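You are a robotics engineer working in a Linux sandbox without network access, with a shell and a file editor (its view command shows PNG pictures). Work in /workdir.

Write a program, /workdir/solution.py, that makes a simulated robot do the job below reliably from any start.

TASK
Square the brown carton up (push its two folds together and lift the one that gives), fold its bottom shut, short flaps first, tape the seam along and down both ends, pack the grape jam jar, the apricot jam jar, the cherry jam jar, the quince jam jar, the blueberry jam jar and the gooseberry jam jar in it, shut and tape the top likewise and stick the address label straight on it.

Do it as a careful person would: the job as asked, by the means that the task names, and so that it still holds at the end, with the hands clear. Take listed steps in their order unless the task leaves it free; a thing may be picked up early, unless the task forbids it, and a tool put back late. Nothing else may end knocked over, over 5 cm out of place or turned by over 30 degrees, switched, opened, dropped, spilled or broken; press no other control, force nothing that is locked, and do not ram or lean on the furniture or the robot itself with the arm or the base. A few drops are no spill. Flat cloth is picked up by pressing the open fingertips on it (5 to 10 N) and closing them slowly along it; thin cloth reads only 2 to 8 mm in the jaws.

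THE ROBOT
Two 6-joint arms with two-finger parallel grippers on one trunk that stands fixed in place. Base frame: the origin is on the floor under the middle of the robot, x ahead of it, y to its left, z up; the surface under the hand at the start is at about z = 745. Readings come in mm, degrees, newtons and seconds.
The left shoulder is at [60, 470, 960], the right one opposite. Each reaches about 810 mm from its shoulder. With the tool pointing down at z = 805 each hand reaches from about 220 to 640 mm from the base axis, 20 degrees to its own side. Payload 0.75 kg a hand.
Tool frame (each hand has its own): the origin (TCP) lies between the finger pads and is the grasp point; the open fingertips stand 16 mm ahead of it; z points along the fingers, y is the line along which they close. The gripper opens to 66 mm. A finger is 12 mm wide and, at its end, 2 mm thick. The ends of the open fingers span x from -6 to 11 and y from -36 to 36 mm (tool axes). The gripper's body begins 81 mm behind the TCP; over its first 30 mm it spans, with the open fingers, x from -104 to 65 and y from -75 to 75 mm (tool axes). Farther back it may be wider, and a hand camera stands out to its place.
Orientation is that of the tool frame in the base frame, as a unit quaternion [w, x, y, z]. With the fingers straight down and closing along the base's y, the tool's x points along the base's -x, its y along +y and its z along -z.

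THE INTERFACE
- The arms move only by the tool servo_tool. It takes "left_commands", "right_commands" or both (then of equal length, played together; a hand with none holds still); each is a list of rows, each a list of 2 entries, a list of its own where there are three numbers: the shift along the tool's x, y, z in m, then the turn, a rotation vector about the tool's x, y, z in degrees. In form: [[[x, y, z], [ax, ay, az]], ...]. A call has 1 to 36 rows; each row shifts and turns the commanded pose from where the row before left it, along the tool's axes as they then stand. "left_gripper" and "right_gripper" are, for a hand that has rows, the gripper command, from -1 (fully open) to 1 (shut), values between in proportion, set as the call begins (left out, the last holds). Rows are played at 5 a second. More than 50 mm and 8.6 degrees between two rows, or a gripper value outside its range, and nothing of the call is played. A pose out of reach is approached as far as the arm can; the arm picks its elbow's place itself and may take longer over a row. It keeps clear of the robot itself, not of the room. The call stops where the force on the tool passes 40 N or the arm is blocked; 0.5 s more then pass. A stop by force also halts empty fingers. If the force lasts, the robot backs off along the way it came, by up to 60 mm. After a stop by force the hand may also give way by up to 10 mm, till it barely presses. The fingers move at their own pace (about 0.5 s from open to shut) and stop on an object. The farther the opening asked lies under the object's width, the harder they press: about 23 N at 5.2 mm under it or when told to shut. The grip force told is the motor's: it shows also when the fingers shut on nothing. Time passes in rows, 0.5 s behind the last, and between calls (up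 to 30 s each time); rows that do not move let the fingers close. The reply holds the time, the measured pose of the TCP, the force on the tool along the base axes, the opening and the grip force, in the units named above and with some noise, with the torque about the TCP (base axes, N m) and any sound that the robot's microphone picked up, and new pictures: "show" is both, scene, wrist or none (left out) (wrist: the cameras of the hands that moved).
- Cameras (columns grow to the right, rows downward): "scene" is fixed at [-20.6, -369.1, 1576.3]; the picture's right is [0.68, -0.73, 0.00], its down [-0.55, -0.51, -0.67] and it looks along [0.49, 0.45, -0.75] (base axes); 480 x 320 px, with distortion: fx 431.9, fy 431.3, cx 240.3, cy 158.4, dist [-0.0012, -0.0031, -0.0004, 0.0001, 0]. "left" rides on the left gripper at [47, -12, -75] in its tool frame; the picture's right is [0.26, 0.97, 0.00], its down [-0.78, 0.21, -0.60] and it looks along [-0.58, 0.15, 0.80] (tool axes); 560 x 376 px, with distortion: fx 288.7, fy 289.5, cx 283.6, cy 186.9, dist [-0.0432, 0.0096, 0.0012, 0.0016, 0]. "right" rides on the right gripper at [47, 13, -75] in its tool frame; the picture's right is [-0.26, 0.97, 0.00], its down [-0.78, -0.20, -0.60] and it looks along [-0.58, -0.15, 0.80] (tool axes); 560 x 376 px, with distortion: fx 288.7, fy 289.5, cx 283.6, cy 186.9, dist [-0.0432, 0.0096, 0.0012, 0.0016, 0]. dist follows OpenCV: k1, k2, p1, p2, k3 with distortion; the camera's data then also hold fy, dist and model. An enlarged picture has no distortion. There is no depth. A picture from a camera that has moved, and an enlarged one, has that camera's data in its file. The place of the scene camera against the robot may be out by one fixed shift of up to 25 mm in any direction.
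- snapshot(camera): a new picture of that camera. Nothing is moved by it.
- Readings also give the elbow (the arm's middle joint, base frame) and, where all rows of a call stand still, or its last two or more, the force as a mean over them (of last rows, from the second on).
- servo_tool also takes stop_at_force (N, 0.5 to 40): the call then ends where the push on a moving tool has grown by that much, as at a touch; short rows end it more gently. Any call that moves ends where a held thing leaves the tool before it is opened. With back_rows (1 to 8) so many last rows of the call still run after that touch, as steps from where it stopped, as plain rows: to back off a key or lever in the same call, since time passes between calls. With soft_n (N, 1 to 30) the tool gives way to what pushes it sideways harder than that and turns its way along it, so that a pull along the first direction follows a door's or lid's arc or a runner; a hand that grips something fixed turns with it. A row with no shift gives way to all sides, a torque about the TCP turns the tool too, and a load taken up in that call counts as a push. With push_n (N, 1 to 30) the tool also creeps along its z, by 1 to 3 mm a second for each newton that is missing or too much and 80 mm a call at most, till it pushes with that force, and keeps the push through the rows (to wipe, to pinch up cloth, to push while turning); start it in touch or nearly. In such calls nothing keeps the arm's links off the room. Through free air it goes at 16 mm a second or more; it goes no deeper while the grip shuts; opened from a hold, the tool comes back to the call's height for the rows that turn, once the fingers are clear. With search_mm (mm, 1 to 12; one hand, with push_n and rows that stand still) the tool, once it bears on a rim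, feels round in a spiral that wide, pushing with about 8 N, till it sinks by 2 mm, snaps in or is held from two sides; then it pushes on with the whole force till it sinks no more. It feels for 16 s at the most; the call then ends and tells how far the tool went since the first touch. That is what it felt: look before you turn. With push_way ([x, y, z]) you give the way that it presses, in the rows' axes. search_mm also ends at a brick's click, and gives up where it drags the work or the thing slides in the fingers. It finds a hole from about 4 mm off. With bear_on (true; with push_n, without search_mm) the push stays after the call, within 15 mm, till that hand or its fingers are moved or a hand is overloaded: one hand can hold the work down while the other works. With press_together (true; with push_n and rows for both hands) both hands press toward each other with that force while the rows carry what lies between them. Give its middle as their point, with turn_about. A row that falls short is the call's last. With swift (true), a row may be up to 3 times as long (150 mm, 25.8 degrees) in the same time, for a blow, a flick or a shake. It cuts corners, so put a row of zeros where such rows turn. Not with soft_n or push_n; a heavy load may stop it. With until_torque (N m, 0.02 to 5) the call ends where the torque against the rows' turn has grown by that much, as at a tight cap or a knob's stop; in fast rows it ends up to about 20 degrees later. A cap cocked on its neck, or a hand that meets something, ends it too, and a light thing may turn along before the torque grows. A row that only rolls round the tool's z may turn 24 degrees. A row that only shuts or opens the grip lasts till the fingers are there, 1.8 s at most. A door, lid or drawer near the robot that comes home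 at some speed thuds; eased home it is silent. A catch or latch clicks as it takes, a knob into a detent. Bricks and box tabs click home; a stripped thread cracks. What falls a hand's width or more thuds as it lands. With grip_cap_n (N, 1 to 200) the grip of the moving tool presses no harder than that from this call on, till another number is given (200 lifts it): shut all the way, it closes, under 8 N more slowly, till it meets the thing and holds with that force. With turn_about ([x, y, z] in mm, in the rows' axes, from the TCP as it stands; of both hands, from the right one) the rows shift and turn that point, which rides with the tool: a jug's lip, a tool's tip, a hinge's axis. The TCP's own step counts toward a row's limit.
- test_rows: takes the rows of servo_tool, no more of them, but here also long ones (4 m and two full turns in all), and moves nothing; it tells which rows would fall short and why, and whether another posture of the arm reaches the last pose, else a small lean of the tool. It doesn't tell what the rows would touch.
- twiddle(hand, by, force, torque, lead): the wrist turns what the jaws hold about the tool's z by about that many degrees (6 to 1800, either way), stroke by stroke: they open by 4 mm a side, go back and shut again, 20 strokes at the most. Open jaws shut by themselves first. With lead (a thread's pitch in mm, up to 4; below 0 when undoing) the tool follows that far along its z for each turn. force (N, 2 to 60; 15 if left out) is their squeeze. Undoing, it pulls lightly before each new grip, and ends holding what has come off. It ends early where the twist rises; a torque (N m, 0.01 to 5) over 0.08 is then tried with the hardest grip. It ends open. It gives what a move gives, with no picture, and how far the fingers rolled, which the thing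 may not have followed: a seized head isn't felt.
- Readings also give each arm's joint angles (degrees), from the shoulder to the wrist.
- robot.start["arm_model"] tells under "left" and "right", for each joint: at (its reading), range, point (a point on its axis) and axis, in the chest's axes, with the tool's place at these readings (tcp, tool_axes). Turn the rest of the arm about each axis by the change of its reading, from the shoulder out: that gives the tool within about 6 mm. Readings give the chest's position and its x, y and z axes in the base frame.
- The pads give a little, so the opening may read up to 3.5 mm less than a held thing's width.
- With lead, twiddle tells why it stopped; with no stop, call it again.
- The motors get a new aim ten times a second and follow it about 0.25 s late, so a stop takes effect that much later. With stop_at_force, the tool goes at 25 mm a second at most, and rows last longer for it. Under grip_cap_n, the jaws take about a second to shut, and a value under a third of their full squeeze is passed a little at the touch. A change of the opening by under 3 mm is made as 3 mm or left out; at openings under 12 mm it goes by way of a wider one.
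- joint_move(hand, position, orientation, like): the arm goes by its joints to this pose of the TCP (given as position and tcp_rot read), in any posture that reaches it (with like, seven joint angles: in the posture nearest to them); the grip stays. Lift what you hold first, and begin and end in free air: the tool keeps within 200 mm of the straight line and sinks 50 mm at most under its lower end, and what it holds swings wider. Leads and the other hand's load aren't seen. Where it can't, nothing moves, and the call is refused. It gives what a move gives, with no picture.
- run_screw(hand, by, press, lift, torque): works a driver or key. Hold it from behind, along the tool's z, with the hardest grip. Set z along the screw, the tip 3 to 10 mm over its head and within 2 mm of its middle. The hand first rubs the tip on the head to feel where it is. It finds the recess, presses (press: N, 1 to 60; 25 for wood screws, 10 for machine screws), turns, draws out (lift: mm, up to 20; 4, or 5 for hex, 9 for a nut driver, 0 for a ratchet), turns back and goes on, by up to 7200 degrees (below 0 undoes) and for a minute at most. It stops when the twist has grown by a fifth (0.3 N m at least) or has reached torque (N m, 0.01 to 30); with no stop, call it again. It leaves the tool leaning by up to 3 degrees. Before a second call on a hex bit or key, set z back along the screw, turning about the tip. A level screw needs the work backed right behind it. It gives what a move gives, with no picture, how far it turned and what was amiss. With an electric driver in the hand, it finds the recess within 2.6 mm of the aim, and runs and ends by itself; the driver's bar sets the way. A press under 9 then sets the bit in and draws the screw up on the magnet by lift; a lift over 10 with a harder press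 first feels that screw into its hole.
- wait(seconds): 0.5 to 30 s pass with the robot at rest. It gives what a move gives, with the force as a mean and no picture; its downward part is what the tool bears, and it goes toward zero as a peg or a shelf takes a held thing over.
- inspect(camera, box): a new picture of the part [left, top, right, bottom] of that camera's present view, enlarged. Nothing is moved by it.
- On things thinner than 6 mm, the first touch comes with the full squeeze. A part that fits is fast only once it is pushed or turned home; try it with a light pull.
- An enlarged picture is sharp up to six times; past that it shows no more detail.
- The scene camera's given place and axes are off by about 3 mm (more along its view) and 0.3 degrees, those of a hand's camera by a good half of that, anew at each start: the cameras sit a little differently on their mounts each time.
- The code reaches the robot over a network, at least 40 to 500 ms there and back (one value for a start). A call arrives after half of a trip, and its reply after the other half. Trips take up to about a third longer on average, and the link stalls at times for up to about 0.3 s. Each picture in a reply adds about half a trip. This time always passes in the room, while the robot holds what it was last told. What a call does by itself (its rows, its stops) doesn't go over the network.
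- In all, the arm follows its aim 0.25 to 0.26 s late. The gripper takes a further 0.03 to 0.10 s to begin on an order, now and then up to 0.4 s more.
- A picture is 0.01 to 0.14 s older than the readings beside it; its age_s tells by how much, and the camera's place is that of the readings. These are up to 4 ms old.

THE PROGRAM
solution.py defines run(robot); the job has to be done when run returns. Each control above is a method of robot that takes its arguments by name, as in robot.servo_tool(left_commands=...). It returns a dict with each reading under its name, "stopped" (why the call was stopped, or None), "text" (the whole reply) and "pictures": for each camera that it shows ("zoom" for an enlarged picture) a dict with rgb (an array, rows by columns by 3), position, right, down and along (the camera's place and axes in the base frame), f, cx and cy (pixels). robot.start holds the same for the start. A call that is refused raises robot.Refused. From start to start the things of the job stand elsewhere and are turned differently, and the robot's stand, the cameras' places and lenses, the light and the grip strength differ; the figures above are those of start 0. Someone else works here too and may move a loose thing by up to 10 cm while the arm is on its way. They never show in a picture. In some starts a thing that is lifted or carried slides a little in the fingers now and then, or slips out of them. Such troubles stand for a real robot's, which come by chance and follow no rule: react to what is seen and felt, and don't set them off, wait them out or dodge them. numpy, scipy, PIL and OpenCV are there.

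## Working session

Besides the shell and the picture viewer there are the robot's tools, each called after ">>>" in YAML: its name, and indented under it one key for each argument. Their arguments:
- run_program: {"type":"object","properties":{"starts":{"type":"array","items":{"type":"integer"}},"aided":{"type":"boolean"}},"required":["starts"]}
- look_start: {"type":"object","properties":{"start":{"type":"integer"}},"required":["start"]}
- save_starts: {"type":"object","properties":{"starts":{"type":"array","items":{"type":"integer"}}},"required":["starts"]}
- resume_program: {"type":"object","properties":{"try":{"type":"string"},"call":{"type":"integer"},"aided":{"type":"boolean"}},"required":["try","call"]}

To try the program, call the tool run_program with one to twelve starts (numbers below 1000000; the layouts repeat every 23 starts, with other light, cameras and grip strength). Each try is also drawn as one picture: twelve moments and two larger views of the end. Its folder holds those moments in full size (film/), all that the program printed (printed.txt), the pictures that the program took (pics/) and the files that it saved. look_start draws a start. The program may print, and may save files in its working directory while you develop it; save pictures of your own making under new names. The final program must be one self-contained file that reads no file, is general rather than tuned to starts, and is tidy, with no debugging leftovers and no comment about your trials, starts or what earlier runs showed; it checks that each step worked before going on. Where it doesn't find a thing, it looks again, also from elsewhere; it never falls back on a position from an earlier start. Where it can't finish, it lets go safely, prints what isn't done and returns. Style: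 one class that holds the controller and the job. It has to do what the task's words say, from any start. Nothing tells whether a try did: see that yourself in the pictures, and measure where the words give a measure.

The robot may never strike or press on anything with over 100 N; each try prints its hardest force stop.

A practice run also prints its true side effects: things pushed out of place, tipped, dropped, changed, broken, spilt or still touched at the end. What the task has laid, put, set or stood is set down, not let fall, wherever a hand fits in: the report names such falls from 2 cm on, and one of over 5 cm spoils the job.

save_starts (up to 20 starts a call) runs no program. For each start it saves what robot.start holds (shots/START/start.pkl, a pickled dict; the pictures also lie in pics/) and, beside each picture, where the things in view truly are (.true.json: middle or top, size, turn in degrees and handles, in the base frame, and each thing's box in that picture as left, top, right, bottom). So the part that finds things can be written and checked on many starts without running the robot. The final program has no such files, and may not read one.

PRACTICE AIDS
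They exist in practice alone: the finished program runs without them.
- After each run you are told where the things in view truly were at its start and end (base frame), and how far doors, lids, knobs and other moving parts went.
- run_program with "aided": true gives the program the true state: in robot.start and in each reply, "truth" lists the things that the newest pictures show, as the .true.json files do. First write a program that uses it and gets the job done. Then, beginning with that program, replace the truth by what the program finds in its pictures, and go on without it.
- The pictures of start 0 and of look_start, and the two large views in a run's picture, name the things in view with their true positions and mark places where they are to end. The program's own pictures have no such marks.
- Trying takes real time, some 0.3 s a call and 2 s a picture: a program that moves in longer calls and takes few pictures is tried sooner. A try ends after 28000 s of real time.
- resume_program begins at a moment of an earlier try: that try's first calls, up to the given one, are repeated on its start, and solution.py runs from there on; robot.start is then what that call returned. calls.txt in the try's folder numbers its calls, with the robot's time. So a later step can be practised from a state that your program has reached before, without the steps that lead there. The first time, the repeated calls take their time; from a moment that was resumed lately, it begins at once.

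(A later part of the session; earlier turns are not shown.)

```bash
cd /workdir && sed -n '487,580p;687,699p' p5_job.py
```

```text
    def holding_gun(self, place, axes, spot=np.zeros(3)):
        """The right hand's pose that has this spot of the gun at the place, and the gun's axes so."""
        point, R = seat_of(self.seat)
        return place + axes @ (point - spot), axes @ R

    def resting_gun(self, place, height=0, nose=0):
        """The pose that holds the gun at or above a place; with its nose up, the wrist keeps from going straight."""
        return self.holding_gun(vec(*place[:2], GUN_LEVEL + height), rot(EZ, place[2]) @ rot(EY, -nose))

    def taping(self, along, height, tilt, shift=0):
        """The pose that has the gun's roller so far along the seam from its middle, and so high above it.

        A steep gun leans a little aside, to keep the wrist from going straight.
        """
        (M, u, _), tilt = self.upright(), min(tilt, self.steepest)
        place = M + along * u + (HINGE[0] + BOARD / 2 + height) * EZ + shift
        axes = rot(u, np.interp(tilt, (-19, -13), (0, -4))) @ gun_axes(rot(EZ, self.swerve) @ u, tilt)
        return self.holding_gun(place, axes, ROLLER)

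    def plan_taping(self):
        """Turn the gun a little off the seam's line, or hold it less steep, if the arm can't get round otherwise."""
        def score(option):
            self.steepest, self.swerve = option
            return self.suits("right", [self.taping(*key) for key in TAPE_WAY], [])[0]

        option, value = best(product((-13, -15, -17, -19), sorted(range(-6, 7), key=abs)), score, 0)
        self.note("SWERVE", option, round(value))
        if value < -8:
            raise RuntimeError("the carton stands out of the tape gun's reach")
        self.steepest, self.swerve = option

    def take_gun(self):
        """Take the tape gun by its handle, and hold it ready beyond the carton's far end."""
        yaw = self.places["tape gun"][2]
        self.find("right", "tape gun", yaw, 80 * heading(yaw) - 30 * EZ, rises=(75, 66), distances=(320, 350))
        self.seat, place = GRASP, self.places["tape gun"]
        pose = self.resting_gun(place)
        self.go("right", ahead(backed(pose, 70)), pose)
        self.move("right", ahead(backed(pose, 35)), grip=56)
        self.confirm_thing("right", "tape gun")
        self.settle("right", 1.5)
        self.move("right", pose, step=10)
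        if not 14 < self.grip("right", 0) < 28:
            raise RuntimeError("the jaws missed the tape gun")
        self.things.pop("tape gun")
        self.gun_home = self.gun_home or tuple(place)
        self.way_back["right"] = self.put_gun
        self.bear_gun(SETTLED)
        self.shift("right", 30 * EZ, step=6)
        self.move("right", ahead(self.resting_gun(place, 70, 18)), step=12, turn=3)
        self.check_gun()
        self.go("right", *[self.taping(*key) for key in TAPE_WAY])
        self.check_gun()

    def bear_gun(self, seat):
        point, R = seat_of(seat)
        self.seat, self.load["right"] = seat, (GUN_MASS, (GUN_CENTRE - point) @ R, (skin(GUN, 30) - point) @ R)

    def see_gun(self):
        """See how the gun sits in the jaws now."""
        seat, support = fit_seat(self.view("right"))
        self.note_seat(seat, support)
        if borne_out(support) > 0.17:
            self.bear_gun(seat)

    def check_gun(self):
        self.see_gun()
        if abs(self.seat - GRASP).max() > 9:
            raise RuntimeError("the tape gun has slid in the jaws")
        self.plan_taping()

    def put_gun(self):
        """Lay the gun back where it was first taken, or as near as the arm gets with it as it sits in the jaws."""
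        def way(place):
            return [ahead(self.resting_gun(place, 70, 18)), self.resting_gun(place, 25), self.resting_gun(place)]

        def score(place):
            return min(self.suits("right", way(place), [])[0], gaps(skin(bulk("tape gun", place)), self.fixed()[1:]).min() - 12)

        self.see_gun()
        place, _ = best([self.gun_home + vec(on, 0, turn) for on in (0, 18, 32) for turn in (0, 12, -12)], score, -9)
        if np.linalg.norm((self.aim("right")[0] - way(place)[0][0])[:2]) > 20:
            self.go("right", *way(place))
            self.see_gun()
        _, above, pose = way(place)
        self.move("right", above)
        self.move("right", pose, step=4)
        self.release("right")
        self.put("tape gun", place)
        self.gun_home = None
        self.move("right", pose, pose, pose)
        self.grip("right", 56)
        self.draw_off("right")

    def tape_end(self, empty):
        """Fetch the gun, lay one strip while the left hand holds the flaps, and put the gun back."""
        self.seat, holding = SETTLED, self.aim("left")
        self.plan_taping()
        self.persist(self.take_gun, partial(self.let_go, "right"))
        self.move("left", holding, step=4, push=-25 * EZ)
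        self.run_tape(7 + self.strips[empty])
        self.strips[empty] += 1
        self.put_gun()
        self.find_carton()

    # ------------------------------------------------------------------ turning over
```

```bash
cd /workdir && cat p3_ctl.py
```

```text
class Packer:
    """The controller of both arms, the camera work and the job.

    Whatever goes wrong in a step raises RuntimeError; the step is then tried anew from a fresh look.
    """

    def __init__(self, robot):
        self.robot, self.last = robot, robot.start
        self.arm = dict(AS_READ)
        self.errors = {hand: np.zeros(14) for hand in HANDS}
        self.load = {hand: NO_LOAD for hand in HANDS}
        self.command, self.q, self.slack, self.push = {}, {}, {}, {}
        self.things = {"unseen": [block((0, -900, 0), (900, 900, TABLE + 110)),
                                  block((0, -320, 0), (20, 320, 400), vec(590, 0, TABLE), rot(EY, 20))]}
        self.tint, self.survey_turns = {hand: np.zeros(2) for hand in HANDS}, cycle((0, -18, -9))
        self.places, self.doubts, self.way_back, self.jar, self.sought = {}, {}, {}, None, set()
        self.box, self.gun_home, self.seat, self.steepest, self.swerve = None, None, GRASP, -13, 0
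        self.heard, self.strips, self.undone = "", [0, 0], []
        for hand in HANDS:
            self.resync(hand)

    # ------------------------------------------------------------------ arm control

    def call(self, tool, **arguments):
        reply = getattr(self.robot, tool)(**arguments)
        if "left_position" in reply:
            self.last = reply
        self.heard += str(reply.get("heard", ""))
        return reply

    def read_pose(self, hand):
        w, x, y, z = self.last[hand + "_tcp_rot"]
        return vec(*self.last[hand + "_position"]), Rotation.from_quat([x, y, z, w]).as_matrix()

    def read_joints(self, hand):
        q = np.delete(vec(*self.last[hand + "_joint angles"]), 2)
        exact = ik(AS_READ[hand], self.read_pose(hand), q)
        return q if exact is None or abs(exact - q).max() > 1 else exact

    def measured(self, hand):
        """Where the tool truly is."""
        return fk(self.arm[hand], self.read_joints(hand) + self.errors[hand][:6])

    def aim(self, hand):
        """Where the tool was last meant to be."""
        return fk(self.arm[hand], self.q[hand])

    def lag(self, hand, spot=TIP):
        """How far a point of the tool is from where it was meant to be."""
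        (p, R), (p0, R0) = self.measured(hand), self.aim(hand)
        return p + R @ spot - p0 - R0 @ spot

    def resync(self, hand):
        """Take the present pose as the commanded one, as the robot does after a stop."""
        self.command[hand] = self.read_pose(hand)
        self.q[hand] = self.read_joints(hand) + self.errors[hand][:6]
        self.slack[hand], self.push[hand] = np.zeros(6), np.r_[0, 0, 0, TIP]

    def release(self, hand):
        """Note that the hand holds nothing any more; a jar will be somewhere under it."""
        if hand == "left" and self.jar:
            self.put(self.jar, vec(*self.measured(hand)[0][:2], LID_LEVEL))
            self.jar = None
        self.load[hand] = NO_LOAD
        self.way_back.pop(hand, None)

    def motor_pose(self, hand):
        """The pose to command so that the soft joints come to their aim against gravity, friction and the push."""
        give = sag(self.arm[hand], self.q[hand], self.load[hand], self.push[hand])
        drag = (FRICTION + FRICTION_OF_LOAD * abs(give)) * self.slack[hand]
        return fk(AS_READ[hand], self.q[hand] - give + drag - self.errors[hand][:6])

    def check(self, reply, hands):
        """Raise if the call was stopped or fell short."""
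        short = [hand for hand in hands if f"{hand} hand out of reach" in reply["text"]]
        for hand in HANDS if reply["stopped"] else short:
            self.resync(hand)
        for hand in hands:
            if f"({hand} hand): the held thing left" in (reply["stopped"] or ""):
                self.release(hand)
        if reply["stopped"] or short:
            raise RuntimeError(reply["stopped"] or f"the {short[0]} hand fell short")

    def play(self, paths, grips=None, pushes=None, **options):
        """Move the hands through their lists of poses together, and let them come to rest.

        On the way each hand's push goes over to the one given: a force and, if not the fingertips, its place.
        """
        count, plans = max(len(poses) for poses in paths.values()), {}
        for hand, poses in paths.items():
            angles = follow(self.arm[hand], poses, self.q[hand])
            if angles is None or margin(angles - self.errors[hand][:6]) < 1.5:
                raise RuntimeError(f"the {hand} hand can't reach its place")
            angles = [self.q[hand], *angles] + [angles[-1]] * (count + 2 - len(poses))
            slack, old, plans[hand] = self.slack[hand], self.push[hand], []
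            new = np.r_[(pushes or {}).get(hand, old), TIP][:6]
            for k, (before, q) in enumerate(zip(angles, angles[1:])):
                slack = np.clip(slack + (q - before) / 0.15, -1, 1)
                plans[hand].append((q, slack, old + (new - old) * min(1, (k + 1) / count)))
            plans[hand].append((angles[-1], np.zeros(6), new))
        for first in range(0, count + 3, 36):
            arguments = dict(options)
            for hand, plan in plans.items():
                rows = arguments[hand + "_commands"] = []
                for self.q[hand], self.slack[hand], self.push[hand] in plan[first:first + 36]:
                    (p0, R0), (p, R) = self.command[hand], self.motor_pose(hand)
                    share = 1 / max(1, np.linalg.norm(p - p0) / 49, np.linalg.norm(rotvec(R0.T @ R)) / 8.5)
                    shift, turn = share * (p - p0), share * rotvec(R0.T @ R)
                    rows.append([(shift @ R0 / 1000).tolist(), turn.tolist()])
                    self.command[hand] = p0 + shift, R0 @ rot(turn)
                if hand in (grips or {}):
                    arguments[hand + "_gripper"] = float(1 - np.clip(grips[hand], 0, 66) / 33)
            self.check(self.call("servo_tool", **arguments), paths)

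    def move(self, hand, *waypoints, step=20.0, turn=6.0, about=TIP, grip=None, push=None, **options):
        poses = line(self.aim(hand), waypoints or [self.aim(hand)] * 2, step, turn, about)
        self.play({hand: poses}, None if grip is None else {hand: grip},
                  None if push is None else {hand: np.r_[push, about]}, **options)

    def move_both(self, makers, *keys, step=12.0, grip=None, pushes=None, **options):
        """Both hands go in step through the poses that their makers give for the keys."""
        paths = {hand: [self.aim(hand)] for hand in HANDS}
        for key in keys:
            legs = {hand: line(paths[hand][-1], [makers[hand](*key)], step) for hand in HANDS}
            count = max(len(leg) for leg in legs.values())
            for hand, leg in legs.items():
                (p0, R0), (p, R) = paths[hand][-1], leg[-1]
                paths[hand] += [tips_at((p0 + R0 @ TIP) * (1 - t) + (p + R @ TIP) * t, R0 @ rot(rotvec(R0.T @ R), t))
                                for t in np.arange(1, count + 1) / count]
        self.play({hand: poses[1:] for hand, poses in paths.items()},
                  None if grip is None else dict.fromkeys(HANDS, grip), pushes, **options)

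    def shift(self, hand, by, **options):
        self.move(hand, moved(self.aim(hand), by), **options)

    def grip(self, hand, width, **options):
        self.move(hand, grip=width, **options)
        return self.last[hand + "_gripper_width"]

    def settle(self, hand, within=1.2):
        """In free air, close up on the aim."""
        for _ in range(4):
            if np.linalg.norm(self.lag(hand)) < within:
                return
            error = self.q[hand] - self.read_joints(hand) - self.errors[hand][:6]
            self.slack[hand] = np.sign(error) * (abs(error) * LEVERS > within / 4)
            self.play({hand: [self.aim(hand)]})

    def bear(self, hand, force, spot=TIP, most=12.0):
        """Press with the force, and tell how far from the aim the surface was met; the aim goes there."""
        way, total = unit(force), 0.0
        self.move(hand, push=force, about=spot)
        for _ in range(3):
            further = np.clip(total + self.lag(hand, spot) @ way, -most, most) - total
            if abs(further) < 1.5:
                break
            self.shift(hand, further * way, step=3)
            total += further
        return total * way

    def glide(self, hand, q):
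        """Take a load gently to these joint angles, if the wrist needn't go straight on the way."""
        start = self.q[hand]
        if not self.load[hand][0] or min(start[4] * np.sign(q[4]), abs(q[4])) < 12:
            return False
        shares = (1 - cos(np.linspace(0, 180, 4 + int((abs(q - start) * LEVERS).max() / 13)))) / 2
        self.play({hand: [fk(self.arm[hand], start + share * (q - start)) for share in shares[1:]]})
        return True

    def swing(self, hand, q):
        """Go straight to these joint angles, by the joints, unless the tool would stray so far that the robot wouldn't."""
        before = self.q[hand]
        way = np.array([fk(self.arm[hand], between)[0] for between in np.linspace(before, q, 13)])
        stray = np.linalg.norm(way - np.linspace(way[0], way[-1], 13), axis=1).max()
        if stray > 170 or way[:, 2].min() < way[::12, 2].min() - 40:
            return False
        self.q[hand], self.slack[hand], self.push[hand] = q, np.zeros(6), np.r_[0, 0, 0, TIP]
        position, axes = self.motor_pose(hand)
        x, y, z, w = Rotation.from_matrix(axes).as_quat().tolist()
        try:
            reply = self.call("joint_move", hand=hand, position=position.tolist(), orientation=[w, x, y, z],
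                              like=np.insert(q - self.errors[hand][:6], 2, 0).tolist())
        except self.robot.Refused:
            self.q[hand] = before
            return False
        self.command[hand] = position, axes
        self.check(reply, [hand])
        if abs(self.read_joints(hand) + self.errors[hand][:6] - q).max() > 15:
            self.q[hand] = ik(self.arm[hand], self.aim(hand), self.read_joints(hand))
            raise RuntimeError(f"the {hand} arm came into another posture")
        return True

    # ------------------------------------------------------------------ planning

    def fixed(self, *but):
        """Blocks round everything on the table but the carton and the things named."""
        return [PLATFORM] + [b for name, blocks in self.things.items() if name not in but for b in blocks]

    def other_arm(self, hand):
        other = HANDS[hand == "left"]
        return arm_blocks(self.arm[other], self.q[other])

    def around(self, hand):
        """Blocks round all that a hand has to keep clear of on its way."""
        return self.fixed() + self.other_arm(hand) + ([] if self.box is None else plates(self.box))

    def suits(self, hand, poses, blocks=None, width=66.0, q=None):
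        """How well a path suits the arm (below 0: not at all), and its joint angles in the best posture."""
        arm = self.arm[hand]
        if any(ik(arm, pose) is None for pose in poses):
            return -999.0, None
        poses = line(poses[0], poses, 35, 12)
        firsts = [ik(arm, poses[0], flip=flip) for flip in (0, 1)] if q is None else [q]
        angles = max((follow(arm, poses, first) for first in firsts), key=comfort)
        value, blocks = comfort(angles), self.fixed() if blocks is None else blocks
        if value > -15 and blocks:
            value = min(value, min(clearance(arm, q, blocks, width) for q in angles) - 3)
        return value, angles

    def choose(self, hand, maker, options, keys, blocks=None, width=66.0, enough=10):
        """The maker of poses bound to the option that suits the arm at the keys, and how well it does."""
        def score(option):
            return self.suits(hand, [maker(*option, *key) for key in keys], blocks, width)[0]

        option, value = best(options, score, enough)
        self.note("choose", hand, round(value), option)
        return partial(maker, *option or ()), value

    def plan(self, hand, *arguments, **options):
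        maker, value = self.choose(hand, *arguments, **options)
        if value < -8:
            raise RuntimeError(f"the {hand} hand has no room")
        return maker

    def room(self, hand, q, blocks):
        """The distance of the arm and its load from the blocks."""
        room, points = clearance(self.arm[hand], q, blocks), self.load[hand][2]
        if len(points):
            p, R = fk(self.arm[hand], q)
            room = min(room, gaps(p + points @ R.T, blocks).min())
        return room

    def route(self, hand, goal, wide=30):
        """Joint angles by way of which the arm gets to the goal through free air, if it can with so wide a berth."""
        arm, start = self.arm[hand], self.q[hand]
        blocks = self.around(hand) + [TABLE_TOP]
        ends = [(q, self.room(hand, q, blocks)) for q in (start, goal)]

        def free(a, b):
            return all(self.room(hand, q, blocks) >= min(wide, *[room - 3 + abs(q - end).max() / 2 for end, room in ends])
                       for q in np.linspace(a, b, 3 + int(abs(b - a).max() / 3))[1:-1])

        def exits(q):
            pose = fk(arm, q)
            ways = [ik(arm, moved(backed(pose, back), up * EZ), q)
                    for up, back in ((70, 0), (50, 50), (0, 80), (150, 0), (130, 80))]
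            return [[]] + [[way] for way in ways if margin(way) > 6 and free(q, way)]

        if free(start, goal):
            return [goal]
        random = np.random.default_rng(0)
        pairs = sorted(product(exits(start), exits(goal)), key=lambda pair: len(pair[0] + pair[1]))
        for attempt in range(len(pairs) + 400):
            (out, back), between = pairs[attempt % len(pairs)], []
            if attempt >= len(pairs):
                share = random.random(6) if attempt % 2 else random.random()
                q = start + (goal - start) * share + random.normal([0, -15, -10, 0, 0, 0], [15, 15, 15, 20, 20, 20])
                if margin(q) < 8 or abs(q[4]) < 12 or q[2] < 30 or self.room(hand, q, blocks) < wide:
                    continue
                between = [q]
            legs = (out or [start]) + between + (back or [goal])
            if all(free(a, b) for a, b in zip(legs, legs[1:])):
                return out + between + back + [goal]
        if wide > 6:
            return self.route(hand, goal, wide - 12)
        raise RuntimeError(f"the {hand} arm finds no free way")

    def go(self, hand, *poses):
        """Travel through free air to the first pose, in the posture that suits all of them best."""
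        value, angles = self.suits(hand, poses, [])
        if value < -10 or self.room(hand, angles[0], self.other_arm(hand)) < -8:
            raise RuntimeError(f"the {hand} hand can't reach its place")
        legs = self.route(hand, angles[0])
        while legs:
            if self.glide(hand, legs[0]) or self.swing(hand, legs[0]):
                legs.pop(0)
            elif abs(legs[0] - self.q[hand]).max() > 8:
                halts = [self.q[hand] + share * (legs[0] - self.q[hand]) for share in (0.5, 0.35, 0.65)]
                legs.insert(0, best(halts, lambda q: abs(q[4]))[0])
            else:
                self.move(hand, fk(self.arm[hand], legs.pop(0)))

    def go_both(self, makers, keys):
        for hand in HANDS:
            self.go(hand, *[makers[hand](*key) for key in keys])

    def park(self, hand):
        """Take the hand aside, to where its camera overlooks the middle of the table."""
        pose = looking(hand, vec(350, 0, TABLE + 80), 78 * SIDE[hand], 45, 520)
        if np.linalg.norm(self.aim(hand)[0] - pose[0]) > 20:
            self.go(hand, pose)
        if self.last[hand + "_gripper_width"] < 60:
            self.grip(hand, 66)
```

```bash
cd /workdir && ls runs | grep -E "^158|_158|158_" ; for d in runs/158*; do echo == $d; grep -nE "roller|seat|heard|RIP|SWERVE|tape |BEHIND|MARK|give" $d/log.txt | cut -c1-170 | head -90; done
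```

```text
158_start312
158_start321
== runs/158_start312
2:MARK 0 call 0 t0 cpu0 mb97
38:.see sight_all tape gun 308 -552 -5 0.63/160 err 6 0 1
49:.see sight_all tape gun 307 -553 -5 0.79/161 err 5 -1 1
55:MARK 1 call 49 t65 cpu25 mb250
173:MARK 2 call 184 t332 cpu46 mb250
257:MARK shut1 call 281 t512 cpu58 mb251
258:SWERVE (-13, -5) 0
260:  SEE find tape gun 309 -553 -5 0.84/50 err 7 -1 1
265:.see take_gun tape gun 309 -553 -5 0.76/58 err 7 -1 1
272:  seat [46.6 -7.2 35.5] 0.47 true [ 54.  -3. -10.] 36.0
273:SWERVE (-13, -5) 0
276:  seat [47.  -7.1 36. ] 0.44 true [51.  6. -8.] 35.9
277:SWERVE (-13, -5) 0
280:.   roller [131.   6. -34.] vs model [-8.  2.  1.] box [-6. -2.  0.]
282:.   roller [117.  -2. -37.] vs model [-9. -1.  0.] box [-6. -2.  0.]
287:.   roller [116.  19. -13.] vs model [12. 18. -1.] box [-6. -2.  0.]
289:.   roller [108.  26.  18.] vs model [ 8. 21.  2.] box [ 4. -2.  0.]
291:.   roller [98. 21. 13.] vs model [ 9. 20.  1.] box [ 4. -2.  0.]
294:.   roller [63. 19. 12.] vs model [16. 19.  3.] box [ 4. -2.  0.]
301:.   roller [-88.  14.  11.] vs model [11. 15.  8.] box [ 5. -2.  0.]
303:.   roller [-117.   14.    5.] vs model [10. 17.  8.] box [ 5. -2.  0.]
305:.   roller [-122.   18.    2.] vs model [ 8. 16. 12.] box [ 5. -2.  0.]
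307:.   roller [-116.   18.   -6.] vs model [ 7. 16. 10.] box [ 5. -2.  0.]
311:  give 0
313:.   roller [-116.   10.  -19.] vs model [2. 8. 4.] box [ 3. -2.  0.]
315:  give 0
317:.   roller [-118.   10.  -32.] vs model [0. 8. 2.] box [ 3. -2.  0.]
319:  give 0
321:.   roller [-119.    9.  -39.] vs model [-1.  7.  2.] box [ 3. -2.  0.]
323:.   roller [-120.    9.  -41.] vs model [1. 7. 1.] box [ 3. -2.  0.]
325:.   roller [-127.    9.  -39.] vs model [ 2.  8. -0.] box [ 3. -2.  0.]
327:.   roller [-142.    9.   26.] vs model [ 2.  7. -1.] box [ 3. -2.  0.]
328:heard ripsnapripriprip, snap
331:.   roller [137.  10.  49.] vs model [ 4.  8. -1.] box [ 5. -1.  0.]
332:  seat [ 47.  -10.8  39.3] 0.39 true [ 47.  12. -10.] 39.8
335:  seat [47.3 -8.1 41.9] 0.45 true [52.  1. -9.] 42.2
351:  tape 0.043478260869565216 [np.float64(1.0), np.float64(0.6)]
390:MARK shut1 call 419 t758 cpu70 mb251
391:SWERVE (-15, -5) 4
393:  SEE find tape gun 314 -558 -1 0.84/50 err 8 -4 1
398:.see take_gun tape gun 314 -559 -1 0.76/58 err 7 -2 -0
403:  seat [46.4 -6.3 36.1] 0.45 true [56. -3. -9.] 36.0
404:SWERVE (-15, -5) 4
407:  seat [46.8 -5.2 37. ] 0.43 true [51.  7. -6.] 36.9
408:SWERVE (-15, -5) 4
411:.   roller [128.  -0. -35.] vs model [-9. -2. -0.] box [-6. -1.  0.]
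413:.   roller [118.  -3. -36.] vs model [-7. -3.  0.] box [-6. -1.  0.]
419:.   roller [117.  10. -13.] vs model [11.  9. -1.] box [-6. -1.  0.]
421:.   roller [106.  16.  16.] vs model [ 7. 13.  0.] box [ 6. -1.  0.]
423:.   roller [91. 14. 13.] vs model [ 6. 13. -1.] box [ 6. -1.  0.]
426:.   roller [56. 14. 12.] vs model [ 5. 13. -0.] box [ 6. -1.  0.]
433:.   roller [-94.  13.  12.] vs model [ 4. 11.  3.] box [ 6. -1.  0.]
435:.   roller [-122.    7.    2.] vs model [ 4. 11.  4.] box [ 6. -1.  0.]
437:.   roller [-129.   12.   -1.] vs model [ 3. 11.  4.] box [ 6. -1.  0.]
439:.   roller [-119.   10.  -12.] vs model [ 3. 10.  5.] box [ 6. -1.  0.]
443:  give 0
445:.   roller [-117.    9.  -24.] vs model [-0.  7.  2.] box [ 3. -1.  0.]
448:  give 2
450:.   roller [-117.    8.  -29.] vs model [0. 7. 2.] box [ 3. -1.  0.]
452:  give 2
454:.   roller [-117.    8.  -37.] vs model [-1.  6.  2.] box [ 3. -1.  0.]
456:.   roller [-120.    9.  -42.] vs model [0. 7. 0.] box [ 3. -1.  0.]
458:.   roller [-129.    9.  -39.] vs model [ 0.  8. -1.] box [ 3. -1.  0.]
460:.   roller [-145.    8.   27.] vs model [-0.  6. -1.] box [ 3. -1.  0.]
461:heard ripripsnapripripriprip, snap
464:.   roller [137.   7.  48.] vs model [ 0.  9. -2.] box [0. 1. 0.]
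465:  seat [47.2 -8.1 41.2] 0.45 true [48. 11. -8.] 41.4
468:  seat [47.2 -8.3 41.3] 0.49 true [50.  1. -9.] 40.8
484:  tape 0.043478260869565216 [np.float64(1.0), np.float64(1.0)]
519:MARK shut1 call 553 t994 cpu80 mb252
520:SWERVE (-15, 0) 6
522:  SEE find tape gun 321 -561 3 0.85/50 err 8 -2 2
527:  SEE take_gun tape gun 320 -561 3 0.75/62 err 7 -1 0
532:  seat [46.2 -6.5 35.8] 0.36 true [53. -3. -9.] 35.6
533:SWERVE (-15, 0) 6
536:  seat [46.2 -4.8 37.4] 0.36 true [49.  7. -5.] 37.7
537:SWERVE (-15, 0) 6
540:.   roller [127.  -0. -36.] vs model [-9. -0. -2.] box [-8. -1.  0.]
542:.   roller [117.  -2. -38.] vs model [-6. -2. -2.] box [-8. -1.  0.]
548:.   roller [117.   4. -15.] vs model [ 6.  4. -2.] box [-8. -1.  0.]
550:.   roller [100.   5.  14.] vs model [-3.  3. -2.] box [ 1. -1.  0.]
552:.   roller [91.  7. 12.] vs model [-1.  4. -3.] box [ 1. -1.  0.]
556:.   roller [53.  1. 12.] vs model [-1.  1. -2.] box [ 1. -2. -2.]
563:.   roller [-96.  -2.  11.] vs model [-2. -1. -1.] box [ 1. -2. -2.]
565:.   roller [-126.   -8.    0.] vs model [-3. -2. -2.] box [ 1. -2. -2.]
567:.   roller [-129.    1.    2.] vs model [-3. -1. -1.] box [ 1. -2. -2.]
569:.   roller [-122.    0.  -14.] vs model [-4. -1. -1.] box [ 1. -2. -2.]
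573:  give 0
575:.   roller [-115.   -3.  -27.] vs model [-5. -5. -3.] box [-4. -2. -2.]
578:  give 2
== runs/158_start321
2:MARK 0 call 0 t0 cpu0 mb98
38:.see sight_all tape gun 318 -510 -16 0.78/182 err 2 0 1
49:.see sight_all tape gun 318 -510 -16 0.79/181 err 2 -0 1
55:MARK 1 call 49 t60 cpu26 mb246
193:MARK 2 call 207 t345 cpu49 mb247
277:MARK shut1 call 304 t513 cpu62 mb248
278:SWERVE (-13, -4) 3
280:.see find tape gun 318 -511 -16 0.85/50 err 2 -1 1
284:.see take_gun tape gun 317 -511 -16 0.76/58 err 1 -1 1
290:  seat [46.8 -7.5 37.4] 0.48 true [49.  1. -8.] 36.2
291:SWERVE (-13, -4) 3
294:  seat [46.5 -8.2 36.5] 0.34 true [47.  0. -7.] 36.1
295:SWERVE (-13, -4) 3
298:.   roller [130.  -1. -35.] vs model [-1. -0. -0.] box [-2.  0.  0.]
300:.   roller [118.   1. -35.] vs model [-0. -1. -0.] box [-2.  0.  0.]
306:.   roller [117.  10. -14.] vs model [14. 11. -2.] box [-2.  0.  0.]
308:.   roller [106.  17.  16.] vs model [11. 15.  0.] box [10.  0.  0.]
310:.   roller [94. 16. 12.] vs model [10. 16. -1.] box [10.  0.  0.]
313:.   roller [57. 14. 12.] vs model [10. 14. -0.] box [10.  0.  0.]
320:.   roller [-94.  12.  12.] vs model [11. 14.  4.] box [10. -0.  0.]
322:.   roller [-124.    7.    2.] vs model [ 8. 13.  4.] box [10. -0.  0.]
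324:.   roller [-126.   11.    6.] vs model [10. 12.  6.] box [10. -0.  0.]
326:.   roller [-116.   13.   -9.] vs model [ 9. 13.  7.] box [10. -0.  0.]
329:  give 0
331:.   roller [-116.   11.  -15.] vs model [ 8. 12.  5.] box [10. -0.  0.]
334:  give 2
336:.   roller [-117.   11.  -27.] vs model [ 7. 10.  4.] box [10. -0.  0.]
338:  give 2
340:.   roller [-118.   11.  -36.] vs model [ 7. 10.  4.] box [10. -0.  0.]
342:.   roller [-119.    9.  -37.] vs model [9. 8. 2.] box [10. -0.  0.]
344:.   roller [-129.    8.  -36.] vs model [ 7. 10.  1.] box [10. -0.  0.]
346:.   roller [-141.   10.   30.] vs model [ 8. 10.  1.] box [10. -0.  0.]
347:heard ripripsnap, ripripripsnap
350:.   roller [137.   5.  48.] vs model [ 7.  8. -1.] box [8. 3. 0.]
351:  seat [47.  -9.  41.5] 0.38 true [46.  3. -9.] 39.6
354:  seat [46.8 -8.4 41. ] 0.59 true [45.  3. -9.] 40.0
369:  tape 0.043478260869565216 [np.float64(1.0), np.float64(1.0)]
387:MARK shut1 call 416 t700 cpu69 mb249
388:SWERVE (-13, -3) 0
390:.see find tape gun 321 -516 -13 0.85/50 err 2 -2 0
394:.see take_gun tape gun 321 -517 -13 0.75/54 err 2 -1 0
399:  seat [46.7 -6.6 37.8] 0.49 true [50.  0. -7.] 37.4
400:SWERVE (-13, -3) 0
403:  seat [46.5 -7.  37.4] 0.34 true [49. -0. -7.] 36.9
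404:SWERVE (-13, -3) 0
407:.   roller [129.  -1. -32.] vs model [-1. -0.  2.] box [-2.  2.  0.]
409:.   roller [118.  -3. -33.] vs model [-0. -1.  3.] box [-2.  2.  0.]
414:.   roller [117.   8. -12.] vs model [10. 10.  0.] box [-2.  2.  0.]
416:.   roller [105.  10.  19.] vs model [7. 9. 2.] box [5. 2. 0.]
418:.   roller [93.  6. 12.] vs model [ 6. 10.  1.] box [5. 2. 0.]
421:.   roller [56.  8. 12.] vs model [ 6. 11.  2.] box [5. 2. 0.]
428:.   roller [-92.   5.  12.] vs model [ 7. 10.  5.] box [5. 2. 0.]
430:.   roller [-120.   -1.    5.] vs model [6. 8. 5.] box [5. 2. 0.]
432:.   roller [-126.    8.    4.] vs model [ 6. 10.  6.] box [5. 2. 0.]
434:.   roller [-117.    7.  -12.] vs model [5. 9. 5.] box [5. 2. 0.]
437:  give 0
439:.   roller [-117.    5.  -19.] vs model [4. 7. 4.] box [5. 2. 0.]
441:  give 0
443:.   roller [-117.    4.  -27.] vs model [4. 7. 4.] box [5. 2. 0.]
445:  give 0
447:.   roller [-117.    4.  -39.] vs model [4. 7. 5.] box [5. 2. 0.]
449:.   roller [-121.    7.  -38.] vs model [4. 9. 2.] box [5. 2. 0.]
451:.   roller [-126.    5.  -36.] vs model [4. 7. 2.] box [5. 2. 0.]
453:.   roller [-141.    4.   30.] vs model [4. 8. 2.] box [5. 2. 0.]
454:heard ripripripriprip, rip, rip, ripripripsnap
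457:.   roller [137.   3.  52.] vs model [6. 7. 1.] box [3. 4. 0.]
458:  seat [47.  -7.8 42.5] 0.35 true [47.  3. -8.] 40.2
461:  seat [46.9 -7.8 41.6] 0.59 true [48.  3. -9.] 40.2
476:  tape 1.0 [np.float64(1.0), np.float64(1.0)]
478:MARK 3 call 505 t850 cpu73 mb249
```

```bash
cd /workdir && grep -n "def note_roller" -A28 dev2.py; grep -n "def note_seat" -A16 dev2.py; grep -nE "^(ROLLER|GRASP|SETTLED|GUN|TAPE_WAY|HINGE|LONG|BOARD)" -A1 p*.py | head -40; grep -n "def seat_of" -A10 p*.py; grep -n "def fit_seat" -A30 p*.py; grep -n "def gun_axes" -A8 p*.py
```

```text
136:    def note_roller(s, top, u):
137-        g = s.aided() and s.scene().get('red tape gun')
138-        if not g: return
139-        grasp = seat_of(s.seat)
140-        H, C = vec(*g['handles'][0]), vec(*g['centre']); p, R = s.measured('right'); Z = R @ grasp[1].T @ EZ; d = unit(C-H); Z = unit(Z-d*(d@Z))
141-        X = rot(Z, -10.4) @ d; P = C + 141.5*X - 51*np.cross(Z, X); A = np.c_[u, np.cross(EZ, u), EZ]; P0 = p + R @ grasp[1].T @ (ROLLER - grasp[0])
142-        t = true_state(s.fresh, s.box); T = top if t is None else vec(*t[0][:2], t[1]+50.25)
143-        s.note('.   roller', ((P-T) @ A).round(), 'vs model', ((P-P0) @ A).round(), 'box', ((T-top) @ A).round())
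144-    def note_jars(s):
145-        if not s.aided(): return
146-        s.view('left'); M, u, w = s.upright()
147-        s.note('.jars', *[f"{n[:3]}{((vec(*t['centre'])-vec(*M[:2], TABLE)) @ np.c_[u, w, EZ]).round().astype(int).tolist()}t{t['tilt']}" for n, t in s.fresh.items() if n in JARS and np.linalg.norm(t['centre']-M) < 110])
148-    def note_label(s, place, support):
149-        M, u, w = s.upright(); s.keep('label', [s.last_view], box=s.box, found=place)
150-        o = ('  label', ((vec(*place[:2], 0)-M) @ np.c_[u, w]).round(), round(place[2]-s.box[2]), '%.2f' % borne_out(support))
151-        if s.aided():
152-            s.scene(); L = s.T['address label']
153-            o += ('true', ((vec(*L['centre'])-M) @ np.c_[u, w, EZ]).round(), 'yaw', round(wrap(L['yaw']+90-s.box[2])), 'tilt', L['tilt'], L['foot_top_z'])
154-        s.note(*o)
155-    def steps(s):
156-        steps = list(enumerate(super().steps()))
157-        if 'RESUME' in globals():
158-            first = RESUME[1]
159-            if isinstance(first, str): first = 2 if first == 'shut1' else 10; steps[first] = (first, ('tape', lambda e=first == 2, once=[1]: (once and once.pop() and s.tape_end(e), s.close_end(e))))
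160-            steps = steps[first:]
161-        def wrapped(k, name, step):
162-            if s.stage != name: s.stage = name; s.note('==', k, name); s.mark(k)
163-            if k >= globals().get('UNTIL', 99): raise KeyError('until')
164-            step()
118:    def note_seat(s, seat, support):
119-        s.keep('seat', [s.last_view], found=seat); g = s.aided() and s.scene().get('red tape gun'); e = ''
120-        if g:
121-            p, R = s.measured('right'); H = (vec(*g['handles'][0])-p) @ R; d = down(0, -34) @ ((vec(*g['centre'])-p) @ R - H)
122-            pitch = 34 + np.degrees(np.arctan2(-d[2], d[0])); e = 'true %s %.1f' % ((-down(0, -pitch) @ H).round(), pitch)
123-        s.note('  seat', seat, '%.2f' % borne_out(support), e)
124-    def note_trouble(s, e):
125-        s.note('TROUBLE', '/'.join(f'{x.name}:{x.lineno}' for x in traceback.extract_tb(e.__traceback__)[1:][-4:]), str(e)[:150], 'call', s.n); s.note_state()
126-        s.troubles += 1
127-        if s.troubles >= globals().get('MAXTROUBLE', 8): raise KeyError('enough')
128-    def note_state(s):
129-        if not s.aided() or s.box is None: return
130-        t = true_state(s.scene(), s.box); s.note('.state' if sys._getframe(1).f_code.co_name != 'note_trouble' else '  state', 'none' if t is None else fmt(t[0]) + ' z%.0f p%.0f' % (t[1]-TABLE, t[2]))
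131-    def survey(s):
132-        views = super().survey(); s.surveyed = views; return views
133-    def find_things(s):
134-        try: super().find_things()
p1_geo.py:28:LONG, SHORT, BOARD = 100.0, 70.0, 3.5
p1_geo.py:29:HINGE, FLAP = (48.5, 44.5), (70.0, 71.0)
p1_geo.py-30-OPEN, SPRUNG, SHUT = (0, 0, 0, 0), (52, 85, 52, 85), (90, 90, 90, 90)
--
p1_geo.py:44:GRASP, SETTLED = np.array([48, -7, 34.0]), np.array([47, -7, 36.0])
p1_geo.py:45:GUN_LEVEL, GUN_MASS, GUN_CENTRE = TABLE + 29, 0.62, np.array([109, 28, 0.0])
p1_geo.py-46-# The outline of the roller's way round the carton: along the seam, above it, and the gun's tilt.
p1_geo.py:47:TAPE_WAY = ((135, 50, -19), (130, -35, -18), (118, -35, -13), (116, -10, -13), (109, 16, -19), (-40, 12, -25),
p1_geo.py-48-            (-108, 12, -45), (-131, -4, -51), (-127, -14, -55), (-121, -40, -55), (-114, -42, -36), (-145, 30, -30),
--
p1_geo.py:313:GUN = [block((-65, -11, -15), (70, 11, 15)), block((70, -30, -29), (180, 78, 29)),
p1_geo.py-314-       block((150, -47, -29), (246, 0, 29))]
p2b_fit.py:283:def seat_of(x):
p2b_fit.py-284-    """The point of the gun at the TCP and the tool's axes, in the gun's frame, from that point's x and z and the pitch."""
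p2b_fit.py-285-    return vec(x[0], 0, x[1]), down(0, -x[2])
p2b_fit.py-286-
p2b_fit.py-287-
p2b_fit.py-288-def fit_seat(view):
p2b_fit.py-289-    """How the gun sits in the jaws: roughly by the red patch that its handle makes, then by the handle's edges.
p2b_fit.py-290-
p2b_fit.py-291-    The handle is so near the camera that it is fitted at five times its size.
p2b_fit.py-292-    """
p2b_fit.py-293-    def patch(x):
p2b_fit.py:288:def fit_seat(view):
p2b_fit.py-289-    """How the gun sits in the jaws: roughly by the red patch that its handle makes, then by the handle's edges.
p2b_fit.py-290-
p2b_fit.py-291-    The handle is so near the camera that it is fitted at five times its size.
p2b_fit.py-292-    """
p2b_fit.py-293-    def patch(x):
p2b_fit.py-294-        point, R = seat_of(x)
p2b_fit.py-295-        points = 5 * (edges - point) @ R
p2b_fit.py-296-        rays = (points - near["C"]) @ near["R"]
p2b_fit.py-297-        hull = cv2.convexHull(project(near, points[abs(rays[:, :2]).max(1) < 1.9 * rays[:, 2]]).astype(np.int32))
p2b_fit.py-298-        return redness[cv2.fillConvexPoly(np.zeros(redness.shape, np.uint8), hull, 1) > 0].sum()
p2b_fit.py-299-
p2b_fit.py-300-    def handle(x):
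p2b_fit.py-301-        point, R = seat_of(x)
p2b_fit.py-302-        return [(5 * (middle - point) @ R, R.T @ axes, 5 * half)
p2b_fit.py-303-                for middle, axes, half in (level(vec(20, 0, 17), 0, 98, 13), block((-29, 10.9, -13), (67, 11, 12)))]
p2b_fit.py-304-
p2b_fit.py-305-    (p, R), colours = view["tool"], likeness(view, "red")
p2b_fit.py-306-    near = {**view, "C": 5 * (view["C"] - p) @ R, "R": R.T @ view["R"], "arm": []}
p2b_fit.py-307-    edges = np.array([(x, a * y, b * z) for x, a, b, (y, z) in product(range(-65, 70, 2), (-1, 1), (-1, 1), ((11, 12), (6, 17)))])
p2b_fit.py-308-    light, red = colours[..., 1], colours[..., 2] - colours[..., 3]
p2b_fit.py-309-    redness = np.where(red > np.maximum(0.25, 14 * np.exp(-light)), 1, -np.clip(light - 3, 0, 0.6))
p2b_fit.py-310-    starts = [max((vec(47, z, pitch) for pitch in np.arange(-25, 66, 1.5)), key=patch) for z in range(-11, 26, 2)]
p2b_fit.py-311-    return likeliest([fit([near], "red", handle, start, (3, 2, 2), reaches=(10, 7, 5, 3, 2))
p2b_fit.py-312-                      for start in sorted(starts, key=patch, reverse=True)[:4]], 1)
p1_geo.py:587:def gun_axes(u, tilt):
p1_geo.py-588-    """The gun's axes as it runs against the way u, roller down; a negative tilt has the roller trail."""
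p1_geo.py-589-    x, z = slant(-u, tilt), np.cross(u, EZ)
p1_geo.py-590-    return np.c_[x, np.cross(z, x), z]
```

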